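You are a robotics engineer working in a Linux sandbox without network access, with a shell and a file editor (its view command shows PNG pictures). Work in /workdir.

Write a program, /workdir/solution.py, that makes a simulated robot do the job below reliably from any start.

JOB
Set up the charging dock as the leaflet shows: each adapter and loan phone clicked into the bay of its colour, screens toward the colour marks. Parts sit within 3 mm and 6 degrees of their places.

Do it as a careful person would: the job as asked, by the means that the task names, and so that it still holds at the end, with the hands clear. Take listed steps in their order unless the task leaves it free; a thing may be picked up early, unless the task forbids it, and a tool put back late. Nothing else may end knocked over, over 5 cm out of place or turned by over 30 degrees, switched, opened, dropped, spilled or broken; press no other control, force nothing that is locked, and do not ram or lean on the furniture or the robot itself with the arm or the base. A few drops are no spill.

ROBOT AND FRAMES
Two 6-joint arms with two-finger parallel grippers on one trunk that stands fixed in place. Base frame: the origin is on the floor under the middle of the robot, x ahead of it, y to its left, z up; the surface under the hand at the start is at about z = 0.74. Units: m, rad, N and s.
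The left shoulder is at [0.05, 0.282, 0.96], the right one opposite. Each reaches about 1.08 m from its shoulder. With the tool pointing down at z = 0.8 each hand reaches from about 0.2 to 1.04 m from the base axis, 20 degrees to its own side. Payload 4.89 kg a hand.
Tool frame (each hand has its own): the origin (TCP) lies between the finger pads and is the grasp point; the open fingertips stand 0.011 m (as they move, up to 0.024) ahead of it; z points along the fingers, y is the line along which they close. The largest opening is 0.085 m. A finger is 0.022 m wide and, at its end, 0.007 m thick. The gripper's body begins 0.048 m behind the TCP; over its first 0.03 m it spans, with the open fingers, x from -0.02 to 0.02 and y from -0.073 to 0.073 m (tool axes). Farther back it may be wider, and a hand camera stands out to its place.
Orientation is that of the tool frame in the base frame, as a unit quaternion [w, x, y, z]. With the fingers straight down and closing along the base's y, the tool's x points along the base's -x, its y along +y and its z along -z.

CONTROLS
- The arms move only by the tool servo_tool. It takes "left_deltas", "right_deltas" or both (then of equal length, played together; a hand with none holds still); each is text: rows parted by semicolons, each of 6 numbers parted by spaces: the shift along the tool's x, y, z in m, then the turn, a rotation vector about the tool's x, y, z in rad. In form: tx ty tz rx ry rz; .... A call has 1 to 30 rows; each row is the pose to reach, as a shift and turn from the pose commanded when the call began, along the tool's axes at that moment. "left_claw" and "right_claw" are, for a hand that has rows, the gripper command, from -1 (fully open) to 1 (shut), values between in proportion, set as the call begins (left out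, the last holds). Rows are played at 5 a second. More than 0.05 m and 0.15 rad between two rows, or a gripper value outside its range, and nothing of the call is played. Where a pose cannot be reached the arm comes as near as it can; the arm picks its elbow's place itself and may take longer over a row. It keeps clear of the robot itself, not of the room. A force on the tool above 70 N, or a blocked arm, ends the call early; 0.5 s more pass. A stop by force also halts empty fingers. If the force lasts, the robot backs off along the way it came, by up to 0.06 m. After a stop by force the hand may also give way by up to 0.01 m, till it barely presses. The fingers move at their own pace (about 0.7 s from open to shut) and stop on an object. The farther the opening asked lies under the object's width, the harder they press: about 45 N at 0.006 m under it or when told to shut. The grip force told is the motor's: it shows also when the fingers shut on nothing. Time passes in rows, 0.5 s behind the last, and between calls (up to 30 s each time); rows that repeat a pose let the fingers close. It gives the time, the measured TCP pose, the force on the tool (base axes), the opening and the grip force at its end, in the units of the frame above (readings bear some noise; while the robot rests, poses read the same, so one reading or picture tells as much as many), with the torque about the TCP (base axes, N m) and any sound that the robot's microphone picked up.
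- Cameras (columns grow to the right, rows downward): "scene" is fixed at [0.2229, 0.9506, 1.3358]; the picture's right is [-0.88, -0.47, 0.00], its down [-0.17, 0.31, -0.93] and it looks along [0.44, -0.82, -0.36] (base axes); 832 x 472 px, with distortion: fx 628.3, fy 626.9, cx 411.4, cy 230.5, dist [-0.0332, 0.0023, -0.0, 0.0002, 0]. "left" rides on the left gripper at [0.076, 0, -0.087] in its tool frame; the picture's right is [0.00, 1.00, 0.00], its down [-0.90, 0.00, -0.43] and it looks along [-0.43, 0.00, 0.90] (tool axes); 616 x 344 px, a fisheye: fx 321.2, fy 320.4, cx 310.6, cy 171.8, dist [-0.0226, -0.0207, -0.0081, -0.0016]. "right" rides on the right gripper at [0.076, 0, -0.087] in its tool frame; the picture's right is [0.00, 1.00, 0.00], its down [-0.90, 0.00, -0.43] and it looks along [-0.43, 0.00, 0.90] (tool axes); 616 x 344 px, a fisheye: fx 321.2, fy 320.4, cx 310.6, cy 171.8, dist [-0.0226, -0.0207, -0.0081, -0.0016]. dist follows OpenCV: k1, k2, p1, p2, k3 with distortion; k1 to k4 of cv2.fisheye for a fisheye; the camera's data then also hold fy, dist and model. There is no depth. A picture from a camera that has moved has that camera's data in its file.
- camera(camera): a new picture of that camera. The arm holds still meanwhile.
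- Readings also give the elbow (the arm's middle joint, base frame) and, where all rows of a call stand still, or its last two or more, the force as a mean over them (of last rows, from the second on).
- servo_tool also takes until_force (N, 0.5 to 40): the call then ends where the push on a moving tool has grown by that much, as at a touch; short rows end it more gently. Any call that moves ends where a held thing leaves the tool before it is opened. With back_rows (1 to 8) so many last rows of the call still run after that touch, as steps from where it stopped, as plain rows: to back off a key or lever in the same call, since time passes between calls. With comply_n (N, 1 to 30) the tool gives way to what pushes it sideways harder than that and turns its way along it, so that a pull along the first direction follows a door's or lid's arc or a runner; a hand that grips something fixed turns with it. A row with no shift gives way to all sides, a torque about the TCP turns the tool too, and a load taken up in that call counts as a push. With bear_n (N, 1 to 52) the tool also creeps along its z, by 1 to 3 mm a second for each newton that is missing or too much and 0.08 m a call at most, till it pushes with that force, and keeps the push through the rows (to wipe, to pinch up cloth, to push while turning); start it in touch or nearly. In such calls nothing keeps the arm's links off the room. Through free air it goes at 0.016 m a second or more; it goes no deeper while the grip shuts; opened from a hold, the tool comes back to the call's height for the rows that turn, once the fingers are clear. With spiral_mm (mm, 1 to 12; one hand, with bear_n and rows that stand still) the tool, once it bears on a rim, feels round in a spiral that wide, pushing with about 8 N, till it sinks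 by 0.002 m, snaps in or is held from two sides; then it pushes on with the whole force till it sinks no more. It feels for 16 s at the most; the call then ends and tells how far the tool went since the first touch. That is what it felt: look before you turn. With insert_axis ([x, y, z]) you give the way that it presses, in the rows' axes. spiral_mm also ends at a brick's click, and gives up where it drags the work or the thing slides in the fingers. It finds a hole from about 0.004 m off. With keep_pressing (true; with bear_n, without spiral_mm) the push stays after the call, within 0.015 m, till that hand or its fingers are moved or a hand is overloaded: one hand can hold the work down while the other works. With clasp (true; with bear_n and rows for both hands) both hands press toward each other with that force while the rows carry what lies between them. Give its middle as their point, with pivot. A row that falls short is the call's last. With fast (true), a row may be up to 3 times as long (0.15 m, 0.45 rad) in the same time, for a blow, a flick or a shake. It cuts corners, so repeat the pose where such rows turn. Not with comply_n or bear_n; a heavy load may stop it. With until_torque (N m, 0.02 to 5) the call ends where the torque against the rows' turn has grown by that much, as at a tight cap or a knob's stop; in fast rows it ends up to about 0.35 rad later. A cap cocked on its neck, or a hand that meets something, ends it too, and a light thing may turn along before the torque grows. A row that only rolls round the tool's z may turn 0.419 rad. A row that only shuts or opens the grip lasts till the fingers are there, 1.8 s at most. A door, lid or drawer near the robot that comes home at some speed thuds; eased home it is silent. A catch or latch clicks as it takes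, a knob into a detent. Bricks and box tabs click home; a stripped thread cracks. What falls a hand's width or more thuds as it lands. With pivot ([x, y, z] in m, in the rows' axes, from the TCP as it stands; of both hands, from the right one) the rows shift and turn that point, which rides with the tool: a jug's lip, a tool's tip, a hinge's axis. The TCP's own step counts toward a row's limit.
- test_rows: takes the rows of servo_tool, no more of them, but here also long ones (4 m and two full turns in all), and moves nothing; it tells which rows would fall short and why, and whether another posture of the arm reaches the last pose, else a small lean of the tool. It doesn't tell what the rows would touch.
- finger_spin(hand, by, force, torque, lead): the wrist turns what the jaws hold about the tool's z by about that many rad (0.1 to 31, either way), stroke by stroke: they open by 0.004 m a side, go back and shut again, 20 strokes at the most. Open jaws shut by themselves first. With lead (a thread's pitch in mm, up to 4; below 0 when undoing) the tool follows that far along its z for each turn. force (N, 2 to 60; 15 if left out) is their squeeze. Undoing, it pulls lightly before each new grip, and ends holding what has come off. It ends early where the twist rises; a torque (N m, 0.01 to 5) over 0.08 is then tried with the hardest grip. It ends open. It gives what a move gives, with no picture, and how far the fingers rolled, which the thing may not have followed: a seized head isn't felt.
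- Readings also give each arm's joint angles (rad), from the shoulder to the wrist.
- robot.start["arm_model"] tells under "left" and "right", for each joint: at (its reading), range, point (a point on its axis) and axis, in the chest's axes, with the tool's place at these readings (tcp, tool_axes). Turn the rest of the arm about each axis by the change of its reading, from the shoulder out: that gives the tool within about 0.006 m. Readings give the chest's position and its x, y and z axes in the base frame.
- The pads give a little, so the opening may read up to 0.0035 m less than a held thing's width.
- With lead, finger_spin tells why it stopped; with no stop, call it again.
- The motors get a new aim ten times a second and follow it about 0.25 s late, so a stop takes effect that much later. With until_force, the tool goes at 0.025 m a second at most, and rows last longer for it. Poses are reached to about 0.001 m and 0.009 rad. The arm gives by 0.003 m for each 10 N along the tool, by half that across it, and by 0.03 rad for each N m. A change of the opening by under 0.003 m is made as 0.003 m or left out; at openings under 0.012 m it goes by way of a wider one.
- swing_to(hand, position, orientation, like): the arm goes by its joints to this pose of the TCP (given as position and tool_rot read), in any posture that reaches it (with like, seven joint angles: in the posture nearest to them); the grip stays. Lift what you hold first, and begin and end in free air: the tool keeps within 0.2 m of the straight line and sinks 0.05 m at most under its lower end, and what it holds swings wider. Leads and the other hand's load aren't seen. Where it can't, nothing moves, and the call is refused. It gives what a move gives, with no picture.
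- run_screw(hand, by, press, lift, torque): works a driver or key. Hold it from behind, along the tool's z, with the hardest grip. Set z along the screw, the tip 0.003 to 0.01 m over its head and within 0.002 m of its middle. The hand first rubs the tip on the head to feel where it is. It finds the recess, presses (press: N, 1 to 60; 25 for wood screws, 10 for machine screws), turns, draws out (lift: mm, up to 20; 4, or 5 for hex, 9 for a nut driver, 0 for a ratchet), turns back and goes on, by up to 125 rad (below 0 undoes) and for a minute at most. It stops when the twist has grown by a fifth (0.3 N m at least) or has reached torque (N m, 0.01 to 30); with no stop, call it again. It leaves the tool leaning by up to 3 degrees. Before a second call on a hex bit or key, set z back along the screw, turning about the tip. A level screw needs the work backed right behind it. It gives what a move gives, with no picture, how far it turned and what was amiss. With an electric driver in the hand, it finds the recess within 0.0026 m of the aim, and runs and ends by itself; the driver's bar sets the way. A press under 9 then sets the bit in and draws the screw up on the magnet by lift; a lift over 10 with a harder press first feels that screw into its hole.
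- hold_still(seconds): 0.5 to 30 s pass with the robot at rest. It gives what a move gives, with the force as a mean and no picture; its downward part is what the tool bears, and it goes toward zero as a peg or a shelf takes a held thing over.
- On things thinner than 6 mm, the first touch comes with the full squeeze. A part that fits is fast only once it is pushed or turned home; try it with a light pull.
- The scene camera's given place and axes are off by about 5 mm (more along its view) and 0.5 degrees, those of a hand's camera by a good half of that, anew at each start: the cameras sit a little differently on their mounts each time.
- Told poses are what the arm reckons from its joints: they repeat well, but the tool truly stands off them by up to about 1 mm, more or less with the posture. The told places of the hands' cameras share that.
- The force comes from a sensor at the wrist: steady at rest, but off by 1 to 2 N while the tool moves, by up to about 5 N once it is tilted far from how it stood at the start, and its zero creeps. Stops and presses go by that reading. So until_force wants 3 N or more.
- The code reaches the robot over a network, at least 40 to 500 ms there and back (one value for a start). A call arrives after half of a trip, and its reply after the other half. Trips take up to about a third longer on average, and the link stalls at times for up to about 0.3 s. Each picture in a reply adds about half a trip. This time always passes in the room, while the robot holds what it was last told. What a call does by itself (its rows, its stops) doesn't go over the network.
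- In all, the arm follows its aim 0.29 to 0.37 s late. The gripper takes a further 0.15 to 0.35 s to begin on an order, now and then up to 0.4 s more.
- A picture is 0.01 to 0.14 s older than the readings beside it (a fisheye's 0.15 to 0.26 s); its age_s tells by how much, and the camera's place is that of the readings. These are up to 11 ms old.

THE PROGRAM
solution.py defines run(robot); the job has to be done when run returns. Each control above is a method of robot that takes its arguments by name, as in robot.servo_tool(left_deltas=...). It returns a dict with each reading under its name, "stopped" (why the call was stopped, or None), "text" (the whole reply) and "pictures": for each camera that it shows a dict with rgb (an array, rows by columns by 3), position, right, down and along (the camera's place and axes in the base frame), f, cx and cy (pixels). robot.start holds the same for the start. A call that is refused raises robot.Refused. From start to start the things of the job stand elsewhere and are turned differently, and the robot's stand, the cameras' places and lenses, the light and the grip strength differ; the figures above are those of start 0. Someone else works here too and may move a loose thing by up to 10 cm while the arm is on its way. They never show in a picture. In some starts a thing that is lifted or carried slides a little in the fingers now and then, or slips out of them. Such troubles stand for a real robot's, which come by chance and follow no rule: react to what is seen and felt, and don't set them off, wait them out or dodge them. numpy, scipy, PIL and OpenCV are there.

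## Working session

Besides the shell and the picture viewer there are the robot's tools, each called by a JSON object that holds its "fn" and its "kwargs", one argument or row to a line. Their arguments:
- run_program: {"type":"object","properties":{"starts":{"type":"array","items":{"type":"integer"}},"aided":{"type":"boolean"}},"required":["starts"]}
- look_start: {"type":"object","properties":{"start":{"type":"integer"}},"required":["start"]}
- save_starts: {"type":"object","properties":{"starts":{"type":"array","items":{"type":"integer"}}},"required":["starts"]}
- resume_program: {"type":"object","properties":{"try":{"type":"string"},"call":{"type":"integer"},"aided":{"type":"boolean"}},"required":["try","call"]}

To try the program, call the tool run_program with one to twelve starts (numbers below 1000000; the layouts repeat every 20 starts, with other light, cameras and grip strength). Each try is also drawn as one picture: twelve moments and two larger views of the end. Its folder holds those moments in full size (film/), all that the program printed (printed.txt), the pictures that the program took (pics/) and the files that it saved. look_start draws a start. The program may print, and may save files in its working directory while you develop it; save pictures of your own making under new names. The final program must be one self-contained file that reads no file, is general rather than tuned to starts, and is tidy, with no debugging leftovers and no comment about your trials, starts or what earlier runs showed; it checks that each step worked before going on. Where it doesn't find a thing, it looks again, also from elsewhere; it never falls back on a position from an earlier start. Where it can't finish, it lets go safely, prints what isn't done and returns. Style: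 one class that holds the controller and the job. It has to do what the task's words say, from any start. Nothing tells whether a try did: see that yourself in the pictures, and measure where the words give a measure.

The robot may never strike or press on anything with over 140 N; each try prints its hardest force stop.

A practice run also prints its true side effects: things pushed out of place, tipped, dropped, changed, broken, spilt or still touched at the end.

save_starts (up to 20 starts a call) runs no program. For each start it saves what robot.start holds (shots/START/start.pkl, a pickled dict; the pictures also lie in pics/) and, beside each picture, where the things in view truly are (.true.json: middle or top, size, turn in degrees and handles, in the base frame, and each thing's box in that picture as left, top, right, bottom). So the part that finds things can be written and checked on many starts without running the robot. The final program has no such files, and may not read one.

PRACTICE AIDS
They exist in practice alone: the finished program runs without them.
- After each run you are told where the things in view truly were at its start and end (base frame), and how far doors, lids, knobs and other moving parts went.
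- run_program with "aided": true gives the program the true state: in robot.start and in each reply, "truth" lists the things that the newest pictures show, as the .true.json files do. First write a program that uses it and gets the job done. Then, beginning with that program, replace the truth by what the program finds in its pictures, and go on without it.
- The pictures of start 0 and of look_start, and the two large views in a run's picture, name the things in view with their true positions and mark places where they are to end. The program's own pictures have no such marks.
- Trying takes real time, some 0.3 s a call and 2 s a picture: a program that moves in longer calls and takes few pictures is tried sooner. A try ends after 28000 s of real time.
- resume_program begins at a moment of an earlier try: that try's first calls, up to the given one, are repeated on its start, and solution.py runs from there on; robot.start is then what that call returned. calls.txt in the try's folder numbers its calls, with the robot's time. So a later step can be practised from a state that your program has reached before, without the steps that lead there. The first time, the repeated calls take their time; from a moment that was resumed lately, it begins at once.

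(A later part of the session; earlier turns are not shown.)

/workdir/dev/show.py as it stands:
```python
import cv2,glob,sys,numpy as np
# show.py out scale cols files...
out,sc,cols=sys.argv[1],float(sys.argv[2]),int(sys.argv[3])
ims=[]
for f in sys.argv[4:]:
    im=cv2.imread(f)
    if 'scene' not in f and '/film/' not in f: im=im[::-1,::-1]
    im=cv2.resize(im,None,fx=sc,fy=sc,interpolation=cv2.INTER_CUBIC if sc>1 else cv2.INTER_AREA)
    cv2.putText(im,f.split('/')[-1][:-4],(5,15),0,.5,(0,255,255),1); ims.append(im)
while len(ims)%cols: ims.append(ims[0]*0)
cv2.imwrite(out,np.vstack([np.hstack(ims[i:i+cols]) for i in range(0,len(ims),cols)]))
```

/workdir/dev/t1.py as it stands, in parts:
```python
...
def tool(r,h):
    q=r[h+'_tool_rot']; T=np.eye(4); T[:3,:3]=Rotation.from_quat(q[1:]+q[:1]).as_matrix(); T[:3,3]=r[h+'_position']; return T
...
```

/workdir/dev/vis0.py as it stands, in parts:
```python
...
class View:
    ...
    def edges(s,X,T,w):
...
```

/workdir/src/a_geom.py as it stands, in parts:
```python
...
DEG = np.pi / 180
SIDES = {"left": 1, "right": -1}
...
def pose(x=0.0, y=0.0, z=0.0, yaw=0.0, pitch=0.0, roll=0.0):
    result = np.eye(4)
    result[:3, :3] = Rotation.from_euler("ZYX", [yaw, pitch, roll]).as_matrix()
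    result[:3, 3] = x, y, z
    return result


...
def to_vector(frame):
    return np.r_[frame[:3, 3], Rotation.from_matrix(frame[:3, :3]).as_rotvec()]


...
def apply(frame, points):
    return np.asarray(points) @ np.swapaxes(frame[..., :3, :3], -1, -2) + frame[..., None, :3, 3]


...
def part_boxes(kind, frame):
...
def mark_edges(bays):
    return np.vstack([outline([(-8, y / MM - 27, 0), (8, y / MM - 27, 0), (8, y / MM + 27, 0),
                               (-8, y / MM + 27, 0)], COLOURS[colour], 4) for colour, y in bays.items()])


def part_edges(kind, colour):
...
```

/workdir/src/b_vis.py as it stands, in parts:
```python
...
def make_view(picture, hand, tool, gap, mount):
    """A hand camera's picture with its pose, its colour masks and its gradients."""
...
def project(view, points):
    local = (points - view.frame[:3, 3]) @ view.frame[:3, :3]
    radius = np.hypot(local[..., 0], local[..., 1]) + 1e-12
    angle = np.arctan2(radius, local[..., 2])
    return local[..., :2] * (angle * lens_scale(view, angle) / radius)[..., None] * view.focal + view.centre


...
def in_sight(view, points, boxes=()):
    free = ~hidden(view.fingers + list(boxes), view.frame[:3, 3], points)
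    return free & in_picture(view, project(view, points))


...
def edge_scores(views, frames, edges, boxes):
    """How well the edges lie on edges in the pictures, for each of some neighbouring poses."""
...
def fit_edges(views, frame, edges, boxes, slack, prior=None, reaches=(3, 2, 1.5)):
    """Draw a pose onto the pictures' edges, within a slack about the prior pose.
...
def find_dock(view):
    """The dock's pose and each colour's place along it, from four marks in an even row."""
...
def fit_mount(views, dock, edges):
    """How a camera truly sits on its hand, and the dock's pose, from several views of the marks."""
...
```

View /workdir/dev/a.png

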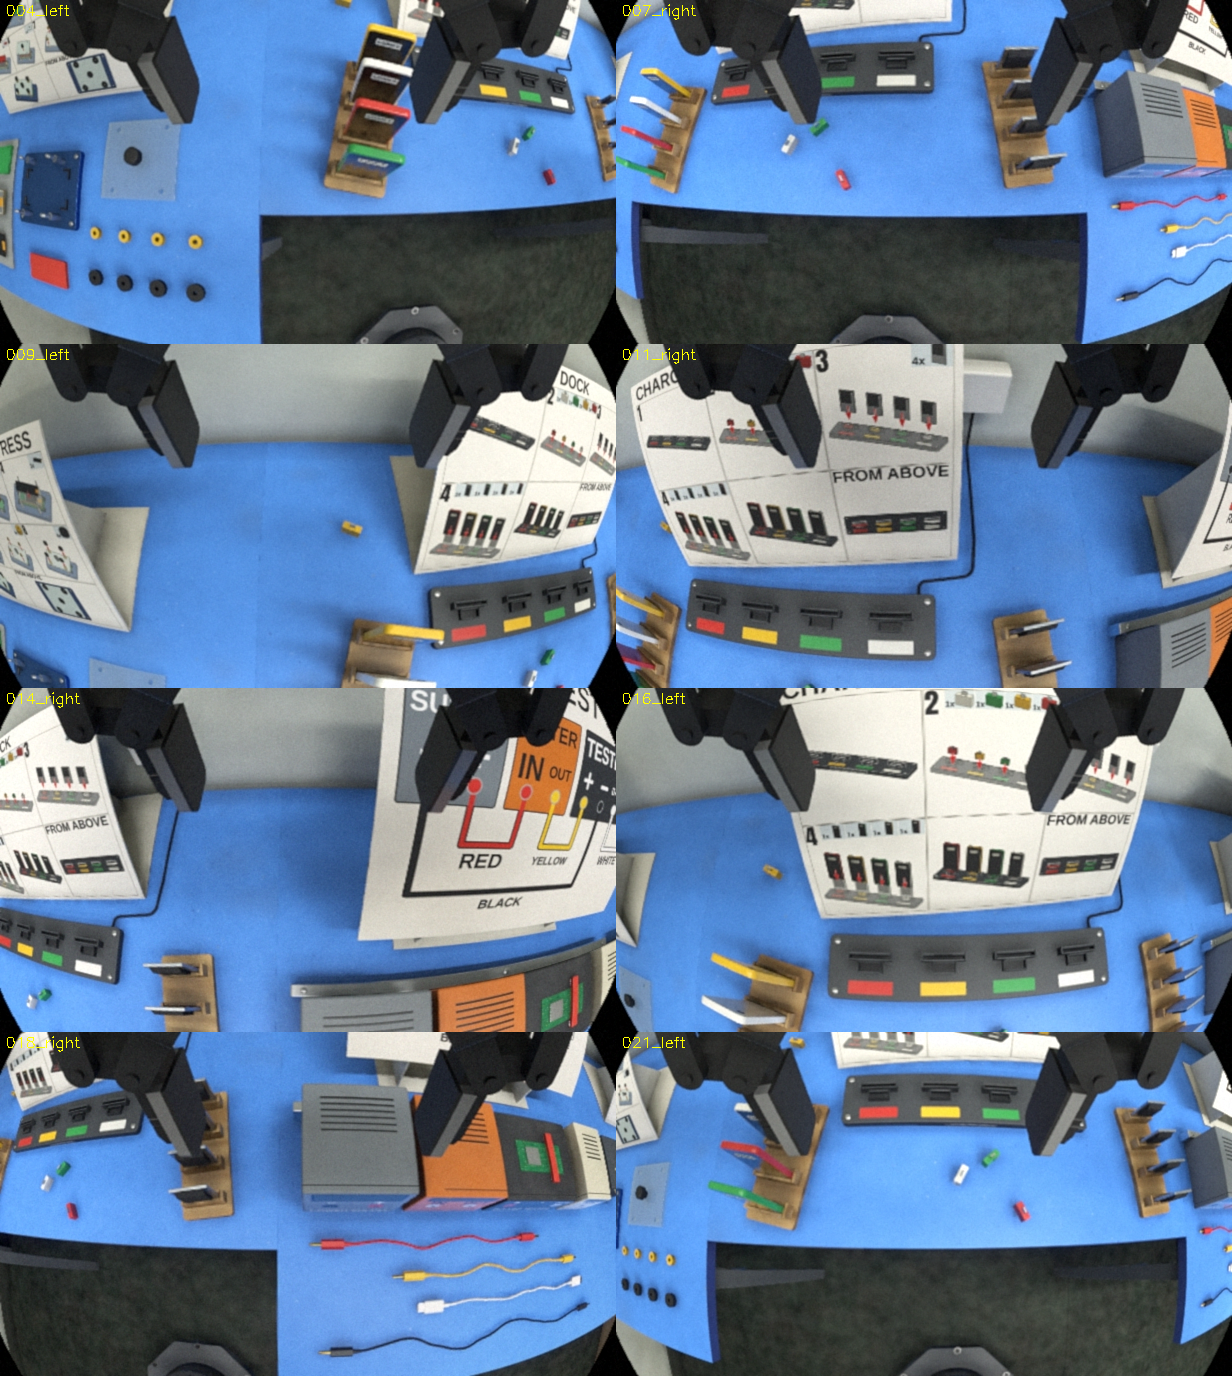

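View /workdir/start0/pics/000_scene.png

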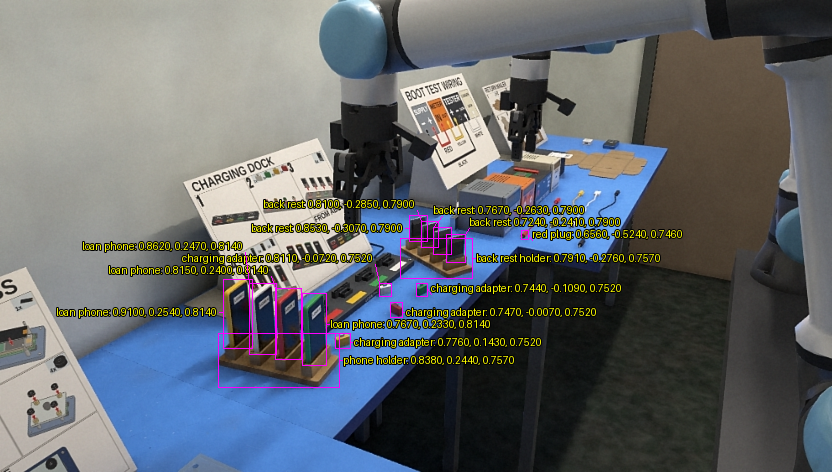

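```bash
cd /workdir && cat > dev/lay.py <<'E'
import json,glob,numpy as np,pickle
def things(st):
    T={}
    for f in sorted(glob.glob(f'shots/{st}/pics/*.true.json')):
        d=json.load(open(f))
        L=d if isinstance(d,list) else d.get('things',d)
        for t in L:
            key=(t['name'],tuple(np.round(t.get('middle',t.get('centre',t.get('top'))),3)))
            T[key]=t
    return list(T.values())
if __name__=='__main__':
    print(open(sorted(glob.glob('shots/0/pics/*.true.json'))[-1]).read()[:1200])
E
python dev/lay.py; python - <<'E'
import pickle
log=pickle.load(open('/workdir/runs/006_start12/log.pkl','rb'))
for t,h,p,r in log: print(t,h,r[h+'_position'],r[h+'_finger_gap'],[k for k in r if 'truth' in k])
print([x for x in log[2][3]['truth']][:3])
log=pickle.load(open('/workdir/runs/005_start12/log.pkl','rb'))
for t,h,p,r in log: print(t,h,r[h+'_position'],r[h+'_finger_gap'],[k for k in r if 'truth' in k])
E
```

```text
{"time_s": 0.0, "things": [{"name": "back rest", "centre": [0.724, -0.241, 0.79], "size": [0.048, 0.009, 0.076], "yaw": -117.0, "tilt": 1, "foot_top_z": [0.752, 0.828], "box": [446, 234, 465, 262]}, {"name": "back rest", "centre": [0.767, -0.263, 0.79], "size": [0.048, 0.009, 0.076], "yaw": -117.0, "tilt": 1, "foot_top_z": [0.752, 0.828], "box": [433, 227, 451, 254]}, {"name": "back rest", "centre": [0.81, -0.285, 0.79], "size": [0.048, 0.009, 0.076], "yaw": -117.0, "tilt": 1, "foot_top_z": [0.752, 0.828], "box": [421, 221, 438, 247]}, {"name": "back rest", "centre": [0.853, -0.307, 0.79], "size": [0.048, 0.009, 0.076], "yaw": -117.0, "tilt": 1, "foot_top_z": [0.752, 0.828], "box": [409, 215, 427, 241]}, {"name": "charging adapter", "centre": [0.747, -0.007, 0.752], "size": [0.026, 0.01, 0.024], "yaw": 159.0, "tilt": 0, "foot_top_z":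 [0.74, 0.764], "box": [390, 302, 402, 317]}, {"name": "loan phone", "centre": [0.815, 0.24, 0.814], "size": [0.058, 0.009, 0.124], "yaw": -82.0, "tilt": 0, "foot_top_z": [0.752, 0.876], "box": [275, 288, 301, 359]}, {"name": "charging adapter", "centre": [0.776, 0.143, 0.752], "size": [0.026, 0.01, 0.024], "yaw": -119.0, "tilt": 0, "foot_top_z": [0.74,
above right [0.6768, -0.2532, 0.8998] 0.0603 ['truth']
pre right [0.6773, -0.2534, 0.8293] 0.0601 ['truth']
grip right [0.6777, -0.2529, 0.8296] 0.0481 ['truth']
lift right [0.6767, -0.2526, 0.9393] 0.0481 ['truth']
over right [0.8276, -0.0424, 0.8498] 0.0481 ['truth']
in right [0.8287, -0.0429, 0.8312] 0.0481 ['truth']
done right [0.8257, -0.0428, 0.8763] 0.058 ['truth']
above left [0.6643, 0.2541, 0.9413] 0.0699 ['truth']
pre left [0.6643, 0.254, 0.8712] 0.0699 ['truth']
grip left [0.6644, 0.2539, 0.8716] 0.058 ['truth']
lift left [0.6637, 0.2539, 1.0111] 0.058 ['truth']
high left [0.8082, -0.0328, 1.0103] 0.058 ['truth']
over left [0.815, -0.0446, 0.9551] 0.058 ['truth']
low left [0.8148, -0.0448, 0.9] 0.058 ['truth']
over left [0.8144, -0.0444, 0.9005] 0.058 ['truth']
in left [0.8148, -0.0447, 0.8911] 0.058 ['truth']
done left [0.8139, -0.0439, 0.938] 0.0684 ['truth']
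[{'name': 'back rest', 'centre': [0.675, -0.253, 0.79], 'size': [0.048, 0.009, 0.076], 'yaw': -102.0, 'tilt': 1, 'foot_top_z': [0.752, 0.828]}, {'name': 'back rest', 'centre': [0.722, -0.263, 0.79], 'size': [0.048, 0.009, 0.076], 'yaw': -102.0, 'tilt': 1, 'foot_top_z': [0.752, 0.828]}, {'name': 'back rest', 'centre': [0.769, -0.273, 0.79], 'size': [0.048, 0.009, 0.076], 'yaw': -102.0, 'tilt': 1, 'foot_top_z': [0.752, 0.828]}]
touch left [0.6803, 0.1003, 0.7602] 0.0585 ['truth']
touch left [0.6797, 0.0994, 0.7618] 0.0484 ['truth']
touch left [0.6798, 0.1002, 0.7643] 0.0265 ['truth']
touch left [0.6801, 0.1001, 0.7646] 0.0 ['truth']
pre left [0.7015, -0.0492, 0.7749] 0.038 ['truth']
grip left [0.7015, -0.0492, 0.7749] 0.026 ['truth']
over left [0.8104, -0.0436, 0.8016] 0.026 ['truth']
in left [0.8101, -0.0447, 0.788] 0.026 ['truth']
done left [0.811, -0.044, 0.8129] 0.0359 ['truth']
```

```bash
cd /workdir && cat > dev/lay.py <<'E'
import json,glob,numpy as np,pickle
def things(st):
    T={}
    for f in sorted(glob.glob(f'shots/{st}/pics/*.true.json'))[::-1]:
        for t in json.load(open(f))['things']:
            T.setdefault((t['name'],tuple(t['centre'])),t)
    return list(T.values())
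if __name__=='__main__':
    for st in range(20):
        T=things(st)
        oth={t['name']:t['centre'] for t in T if t['name'] not in('back rest','loan phone','charging adapter')}
        print(st,oth)
        print('    ',[(t['centre'][:2],t['yaw']) for t in T if t['name']=='charging adapter'],[(t['name'][:5],t['yaw']) for t in T if 'holder' in t['name']])
E
python dev/lay.py | cut -c1-330; python dev/show.py dev/a.png 1 3 runs/006_start12/pics/*.png runs/005_start12/pics/0{26,28,36,57,60}_left.png
```

```text
0 {'back rest holder': [0.791, -0.276, 0.757], 'phone holder': [0.838, 0.244, 0.757], 'rubber buffer': [0.61, 0.446, 0.745], 'red plug': [0.656, -0.524, 0.746]}
     [([0.747, -0.007], 159.0), ([0.776, 0.143], -119.0), ([0.744, -0.109], -102.0), ([0.811, -0.072], 57.0)] [('back ', -117.0), ('phone', -82.0)]
1 {'black plug': [0.461, -0.386, 0.746], 'red plug': [0.606, -0.374, 0.746], 'power supply': [0.715, -0.405, 0.795], 'yellow plug': [0.561, -0.484, 0.746]}
     [([0.638, -0.187], -149.0), ([0.636, 0.084], -107.0), ([0.635, -0.006], 173.0), ([0.759, 0.133], -7.0)] []
2 {'phone holder': [0.671, 0.317, 0.757], 'back rest holder': [0.684, -0.254, 0.757], 'red plug': [0.556, -0.424, 0.746], 'power supply': [0.665, -0.455, 0.795]}
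     [([0.597, -0.014], -152.0), ([0.892, 0.337], 68.0), ([0.672, 0.026], 132.0), ([0.647, 0.068], 152.0)] [('phone', -102.0), ('back ', -83.0)]
3 {'phone holder': [0.663, 0.209, 0.757], 'power supply': [0.615, -0.555, 0.795], 'red plug': [0.506, -0.524, 0.746], 'back rest holder': [0.742, -0.364, 0.757]}
     [([0.586, -0.217], -72.0), ([0.527, 0.105], -108.0), ([0.647, 0.0], -112.0), ([0.614, 0.318], -144.0)] [('phone', -80.0), ('back ', -109.0)]
4 {'power supply': [0.665, -0.555, 0.795], 'red plug': [0.556, -0.524, 0.746], 'phone holder': [0.692, 0.178, 0.757], 'back rest holder': [0.689, -0.369, 0.757]}
     [([0.764, -0.284], 127.0), ([0.651, 0.029], 173.0), ([0.666, -0.118], -74.0), ([0.706, -0.009], -60.0)] [('phone', -53.0), ('back ', -90.0)]
5 {'phone holder': [0.657, 0.404, 0.757], 'back rest holder': [0.72, -0.18, 0.757], 'power supply': [0.615, -0.405, 0.795], 'red plug': [0.506, -0.374, 0.746]}
     [([0.556, -0.16], 15.0), ([0.708, 0.321], -172.0), ([0.643, 0.176], 87.0), ([0.636, 0.065], -21.0)] [('phone', -81.0), ('back ', -103.0)]
6 {'white plug': [0.566, -0.518, 0.744], 'black plug': [0.511, -0.386, 0.746], 'yellow plug': [0.611, -0.484, 0.746]}
     [([0.807, 0.099], -165.0), ([0.793, 0.157], -167.0), ([0.815, -0.009], 102.0), ([0.859, -0.123], -104.0)] []
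7 {'back rest holder': [0.642, -0.243, 0.757], 'phone holder': [0.609, 0.359, 0.757], 'power supply': [0.565, -0.455, 0.795], 'red plug': [0.456, -0.424, 0.746]}
     [([0.561, 0.009], -144.0), ([0.719, 0.098], 88.0), ([0.475, -0.116], -20.0), ([0.52, 0.018], -52.0)] [('back ', -83.0), ('phone', -118.0)]
8 {'power supply': [0.715, -0.555, 0.795], 'red plug': [0.606, -0.524, 0.746], 'current meter': [0.715, -0.688, 0.788], 'yellow plug': [0.561, -0.634, 0.746]}
     [([0.685, -0.208], 45.0), ([0.692, 0.045], 20.0), ([0.721, -0.043], 60.0), ([0.733, 0.013], 128.0)] []
9 {'power supply': [0.615, -0.505, 0.795], 'back rest holder': [0.734, -0.328, 0.757], 'red plug': [0.506, -0.474, 0.746], 'current meter': [0.615, -0.638, 0.788]}
     [([0.655, -0.219], 77.0), ([0.564, -0.202], -20.0), ([0.586, -0.102], 12.0), ([0.663, 0.157], -103.0)] [('back ', -87.0)]
10 {'phone holder': [0.761, 0.218, 0.757], 'back rest holder': [0.753, -0.38, 0.757], 'red plug': [0.606, -0.574, 0.746], 'power supply': [0.715, -0.605, 0.795]}
     [([0.755, -0.072], -80.0), ([0.642, -0.149], -12.0), ([0.754, -0.017], -147.0), ([0.721, -0.215], 102.0)] [('phone', -93.0), ('back ', -100.0)]
11 {'thumb nut': [0.54, 0.454, 0.747], 'back rest holder': [0.781, -0.389, 0.757], 'rubber buffer': [0.61, 0.396, 0.745]}
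     [([0.695, -0.284], -123.0), ([0.964, 0.258], -126.0), ([0.783, -0.044], -14.0), ([0.714, 0.278], 54.0)] [('back ', -102.0)]
12 {'phone holder': [0.733, 0.276, 0.757], 'rubber buffer': [0.56, 0.496, 0.745], 'thumb nut': [0.49, 0.496, 0.747], 'leaflet': [0.988, 0.127, 0.873]}
     [([0.721, 0.0], -11.0), ([0.648, -0.048], 159.0), ([0.706, -0.048], -71.0), ([0.759, -0.11], -180.0)] [('phone', -72.0)]
13 {'phone holder': [0.713, 0.369, 0.757], 'power supply': [0.665, -0.455, 0.795], 'back rest holder': [0.712, -0.194, 0.757], 'rubber buffer': [0.51, 0.546, 0.745]}
     [([0.594, 0.018], 77.0), ([0.564, 0.269], 111.0), ([0.679, -0.049], -175.0), ([0.756, 0.288], -170.0)] [('phone', -91.0), ('back ', -116.0)]
14 {'power supply': [0.615, -0.505, 0.795], 'back rest holder': [0.682, -0.327, 0.757], 'phone holder': [0.729, 0.328, 0.757], 'red plug': [0.506, -0.474, 0.746]}
     [([0.583, 0.047], -47.0), ([0.659, 0.117], 4.0), ([0.621, -0.166], 67.0), ([0.541, 0.043], -96.0)] [('back ', -75.0), ('phone', -78.0)]
15 {'phone holder': [0.821, 0.306, 0.757], 'back rest holder': [0.798, -0.186, 0.757], 'black plug': [0.511, -0.436, 0.746], 'red plug': [0.656, -0.424, 0.746]}
     [([0.756, 0.073], 75.0), ([0.968, 0.412], -18.0), ([0.724, 0.015], 124.0), ([0.794, 0.139], -71.0)] [('phone', -86.0), ('back ', -99.0)]
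16 {'phone holder': [0.724, 0.275, 0.757], 'back rest holder': [0.738, -0.261, 0.757], 'power supply': [0.715, -0.505, 0.795], 'red plug': [0.606, -0.474, 0.746]}
     [([0.759, 0.125], 129.0), ([0.948, 0.335], 35.0), ([0.75, 0.176], 90.0), ([0.631, 0.061], 130.0)] [('phone', -95.0), ('back ', -90.0)]
17 {'phone holder': [0.724, 0.259, 0.757], 'back rest holder': [0.767, -0.319, 0.757], 'red plug': [0.606, -0.524, 0.746], 'power supply': [0.715, -0.555, 0.795]}
     [([0.732, -0.426], -115.0), ([0.822, -0.246], 20.0), ([0.868, -0.088], 78.0), ([0.725, -0.209], 18.0)] [('phone', -108.0), ('back ', -90.0)]
18 {'phone holder': [0.779, 0.366, 0.757], 'back rest holder': [0.746, -0.265, 0.757], 'rubber buffer': [0.56, 0.546, 0.745], 'power supply': [0.715, -0.455, 0.795]}
     [([0.7, -0.176], 174.0), ([0.733, 0.071], 168.0), ([0.746, -0.084], -27.0), ([0.725, 0.224], 36.0)] [('phone', -97.0), ('back ', -84.0)]
19 {'back rest holder': [0.632, -0.329, 0.757], 'power supply': [0.565, -0.505, 0.795], 'phone holder': [0.735, 0.317, 0.757], 'red plug': [0.456, -0.474, 0.746]}
     [([0.554, -0.08], -110.0), ([0.569, 0.169], -170.0), ([0.597, -0.179], 7.0), ([0.594, 0.059], -143.0)] [('back ', -90.0), ('phone', -74.0)]
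```

View /workdir/dev/a.png

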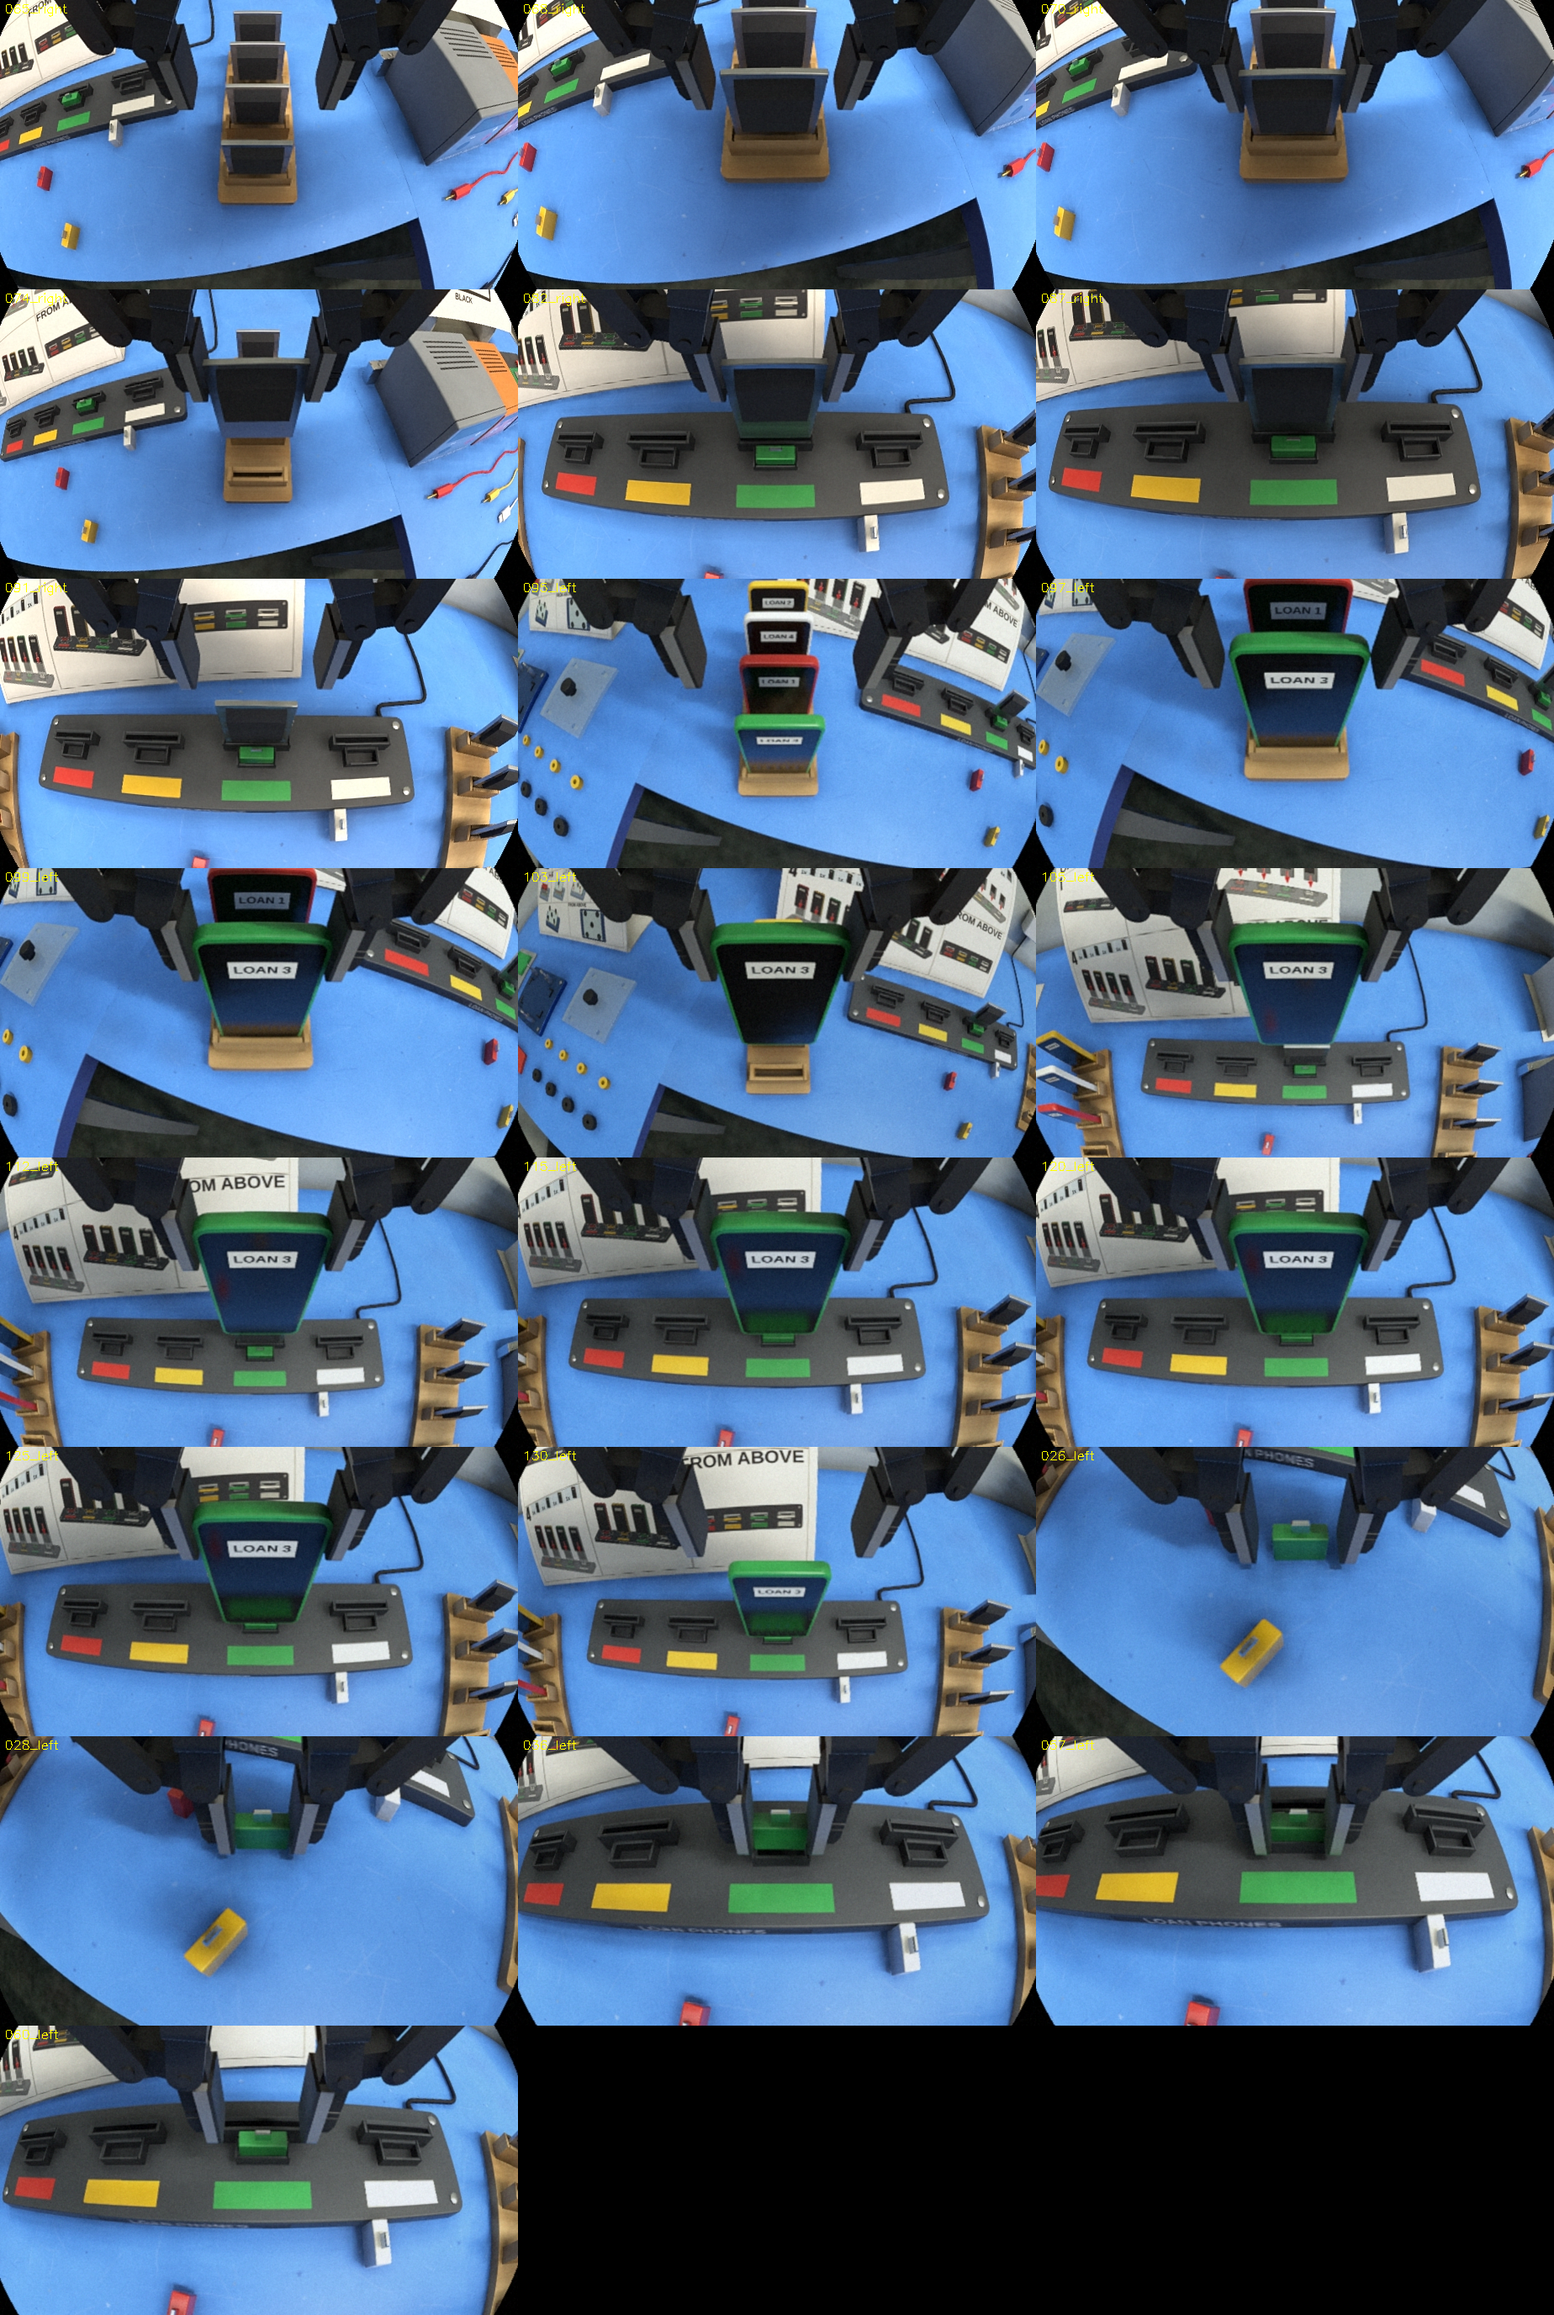

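```bash
cd /workdir && cat > dev/t2.py <<'E'
import sys; sys.path.insert(0,'dev')
from t1 import *
log4=pickle.load(open('runs/004_start12/log.pkl','rb'))
print([(t,h) for t,h,p,r in log4])
V=[make_view(p,h,tool(r,h),r[h+'_finger_gap'],np.eye(4)) for t,h,p,r in log4]
D=[find_dock(v) for v in V]; dock,bays=[d for d in D if d][-1]
M={}
for h in SIDES:
    M[h],d,e=fit_mount([v for v,dd in zip(V,D) if v.hand==h and dd],dock,mark_edges(bays)); print(h,to_vector(M[h])*1000,d[:3,3]*1000,e)
dock=d
pickle.dump((M,dock,bays),open('dev/m12.pkl','wb'))
E
python dev/t2.py
cat > dev/t3.py <<'E'
import sys; sys.path.insert(0,'dev')
from t1 import *
M,dock,bays=pickle.load(open('dev/m12.pkl','rb'))
def crop(v,frame,edges,boxes,s=4,W=130,H=130,txt=''):
    P3=apply(frame,edges[:,:3]); P=project(v,P3); ok=in_sight(v,P3,boxes)
    c=(P.min(0)+P.max(0))/2; ext=max((P.max(0)-P.min(0)).max()*1.25,40); s=480/ext
    A=np.array([[-s,0,240+s*c[0]],[0,-s,240+s*c[1]]])
    im=cv2.warpAffine(np.clip(v.image[...,::-1]*1.3,0,255).astype(np.uint8),A,(480,480),flags=cv2.INTER_CUBIC)
    for p in P[ok]: cv2.circle(im,tuple(np.rint(A@np.r_[p,1]).astype(int)),1,(255,0,255),-1)
    cv2.putText(im,txt,(5,15),0,.5,(0,255,255),1)
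    return im
if __name__=='__main__':
  ims=[]
  for run,sel in(('005',range(4,9)),('006',[0,1,2,3,4,5,6,7,8,9,10,12,13,15,16])):
    log=pickle.load(open(f'runs/{run}_start12/log.pkl','rb'))
    for i in sel:
        t,h,p,r=log[i]; T=tool(r,h); v=make_view(p,h,T,r[h+'_finger_gap'],M[h])
        kind='adapter' if run=='005' else 'back rest' if h=='right' else 'phone'
        c=[x for x in r['truth'] if x['name'].endswith(kind)]
        x=min(c,key=lambda x:norm(np.array(x['centre'][:2])-T[:2,3]))
        F=pose(*x['centre'][:2],x['foot_top_z'][0],(x['yaw']+90)*DEG)
        if kind=='back rest': F=F@pose(0.0025)
        E=part_edges(kind,'green'); t0=time.time()
        G,q=fit_edges([v],F,E,part_boxes(kind,F),(3,3,1,1,2,3))
        print(kind,t,to_vector(inv(F)@G)*np.repeat([1000,1/DEG],3),'%.2f %.2f'%(q,time.time()-t0),edge_scores([v],G[None],E,part_boxes(kind,G)),(inv(T)@G)[:3,3]*1000)
        ims.append(crop(v,G,E,part_boxes(kind,G),txt=f'{kind} {t} {q:.2f}'))
  cv2.imwrite('dev/a.png',cv2.resize(np.vstack([np.hstack(ims[i:i+5]) for i in range(0,20,5)]),None,fx=.8,fy=.8,interpolation=cv2.INTER_AREA))
E
python dev/t3.py
```

```text
[('dock', 'left'), ('dock', 'left'), ('dock', 'left'), ('dock', 'left'), ('dock', 'left'), ('dock', 'left'), ('dock', 'left'), ('dock', 'left'), ('dock', 'left'), ('dock', 'left'), ('dock', 'left'), ('dock', 'left'), ('dock', 'left'), ('adapter', 'left'), ('adapter', 'left'), ('adapter', 'left'), ('phone', 'left'), ('phone', 'left'), ('phone', 'left'), ('phone', 'left'), ('phone', 'left'), ('dock', 'right'), ('dock', 'right'), ('dock', 'right'), ('dock', 'right'), ('dock', 'right'), ('dock', 'right'), ('dock', 'right'), ('dock', 'right'), ('dock', 'right'), ('rest', 'right'), ('rest', 'right'), ('rest', 'right'), ('rest', 'right'), ('rest',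 'right')]
left [ 1.945  1.416  5.581 -1.238  2.707  2.682] [789.523  -0.53  754.668] 0.18773281177171136
right [ 3.453  0.378 -2.078  1.723  3.233  0.188] [790.088   4.686 755.248] 0.15800840897394275
adapter pre [ 1.564 -0.726 -0.434  0.045 -0.195  0.256] 1.00 0.00 [0.533] [-6.168 -0.879 35.346]
adapter grip [ 1.59  -0.474 -0.491  0.049 -0.765 -0.822] 0.98 0.00 [0.478] [-6.514  0.32  35.399]
adapter over [ 1.364 -0.442 -0.181  0.008 -0.257 -1.174] 0.98 0.00 [0.45] [-5.963  0.321 34.78 ]
adapter in [-0.889 -0.306  0.473 -0.268  4.15   2.135] 0.47 0.00 [0.314] [-3.801  0.625 34.547]
adapter done [-1.585 -0.44   0.5    0.033  4.988 -0.365] 0.74 0.00 [0.551] [-2.879 -0.573 58.378]
back rest above [-0.536  0.084 -0.244 -0.506  1.12  -0.211] 0.58 0.00 [0.374] [  1.4    -1.257 148.036]
back rest pre [-3.581 -0.213  0.308 -0.262  3.204  0.005] 0.55 0.01 [0.375] [ 4.407 -1.579 76.927]
back rest grip [-3.205 -0.81   0.34  -0.681  3.328 -0.407] 0.56 0.00 [0.373] [ 4.563 -1.464 77.196]
back rest lift [ 2.69   0.408 -0.634 -0.296 -0.596 -0.499] 0.49 0.00 [0.424] [-1.367 -0.436 77.966]
back rest over [ 0.191  0.239 -0.087  0.15  -0.053  0.212] 0.33 0.00 [0.246] [ 0.749 -1.053 77.893]
back rest in [-0.901  0.182 -0.229  0.123  0.93  -0.446] 0.26 0.01 [0.164] [ 2.56  -0.932 77.415]
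back rest done [-0.311  0.045  0.169 -0.083  0.398 -0.549] 0.56 0.00 [0.315] [  0.517  -0.418 122.136]
phone above [ 0.459 -0.797 -0.276 -0.138  0.265 -0.244] 0.85 0.00 [0.544] [  0.663  -1.056 189.574]
phone pre [ 0.188 -0.376 -0.243 -0.066  0.404  0.028] 0.79 0.00 [0.581] [  0.532   0.026 119.442]
phone grip [ 0.246 -0.362  0.071 -0.223  0.308 -0.215] 0.71 0.00 [0.562] [  0.775   0.204 119.527]
phone lift [ 0.494 -0.959 -0.174 -0.044  0.373 -0.141] 0.88 0.00 [0.675] [ -0.131   0.068 119.274]
phone over [ 0.34  -0.374  0.699 -0.062  0.076 -0.145] 0.89 0.00 [0.662] [  0.137  -0.013 119.402]
phone low [-0.031 -0.702  0.609 -0.058  0.271 -0.225] 0.90 0.00 [0.655] [  0.309  -0.141 119.391]
phone in [-0.109 -0.405  0.486 -0.058  0.25  -0.21 ] 0.85 0.00 [0.668] [  0.626   0.295 119.612]
phone done [ 0.19  -0.431 -0.707 -0.011  0.126 -0.061] 0.90 0.00 [0.673] [ -1.956   0.133 166.701]
```

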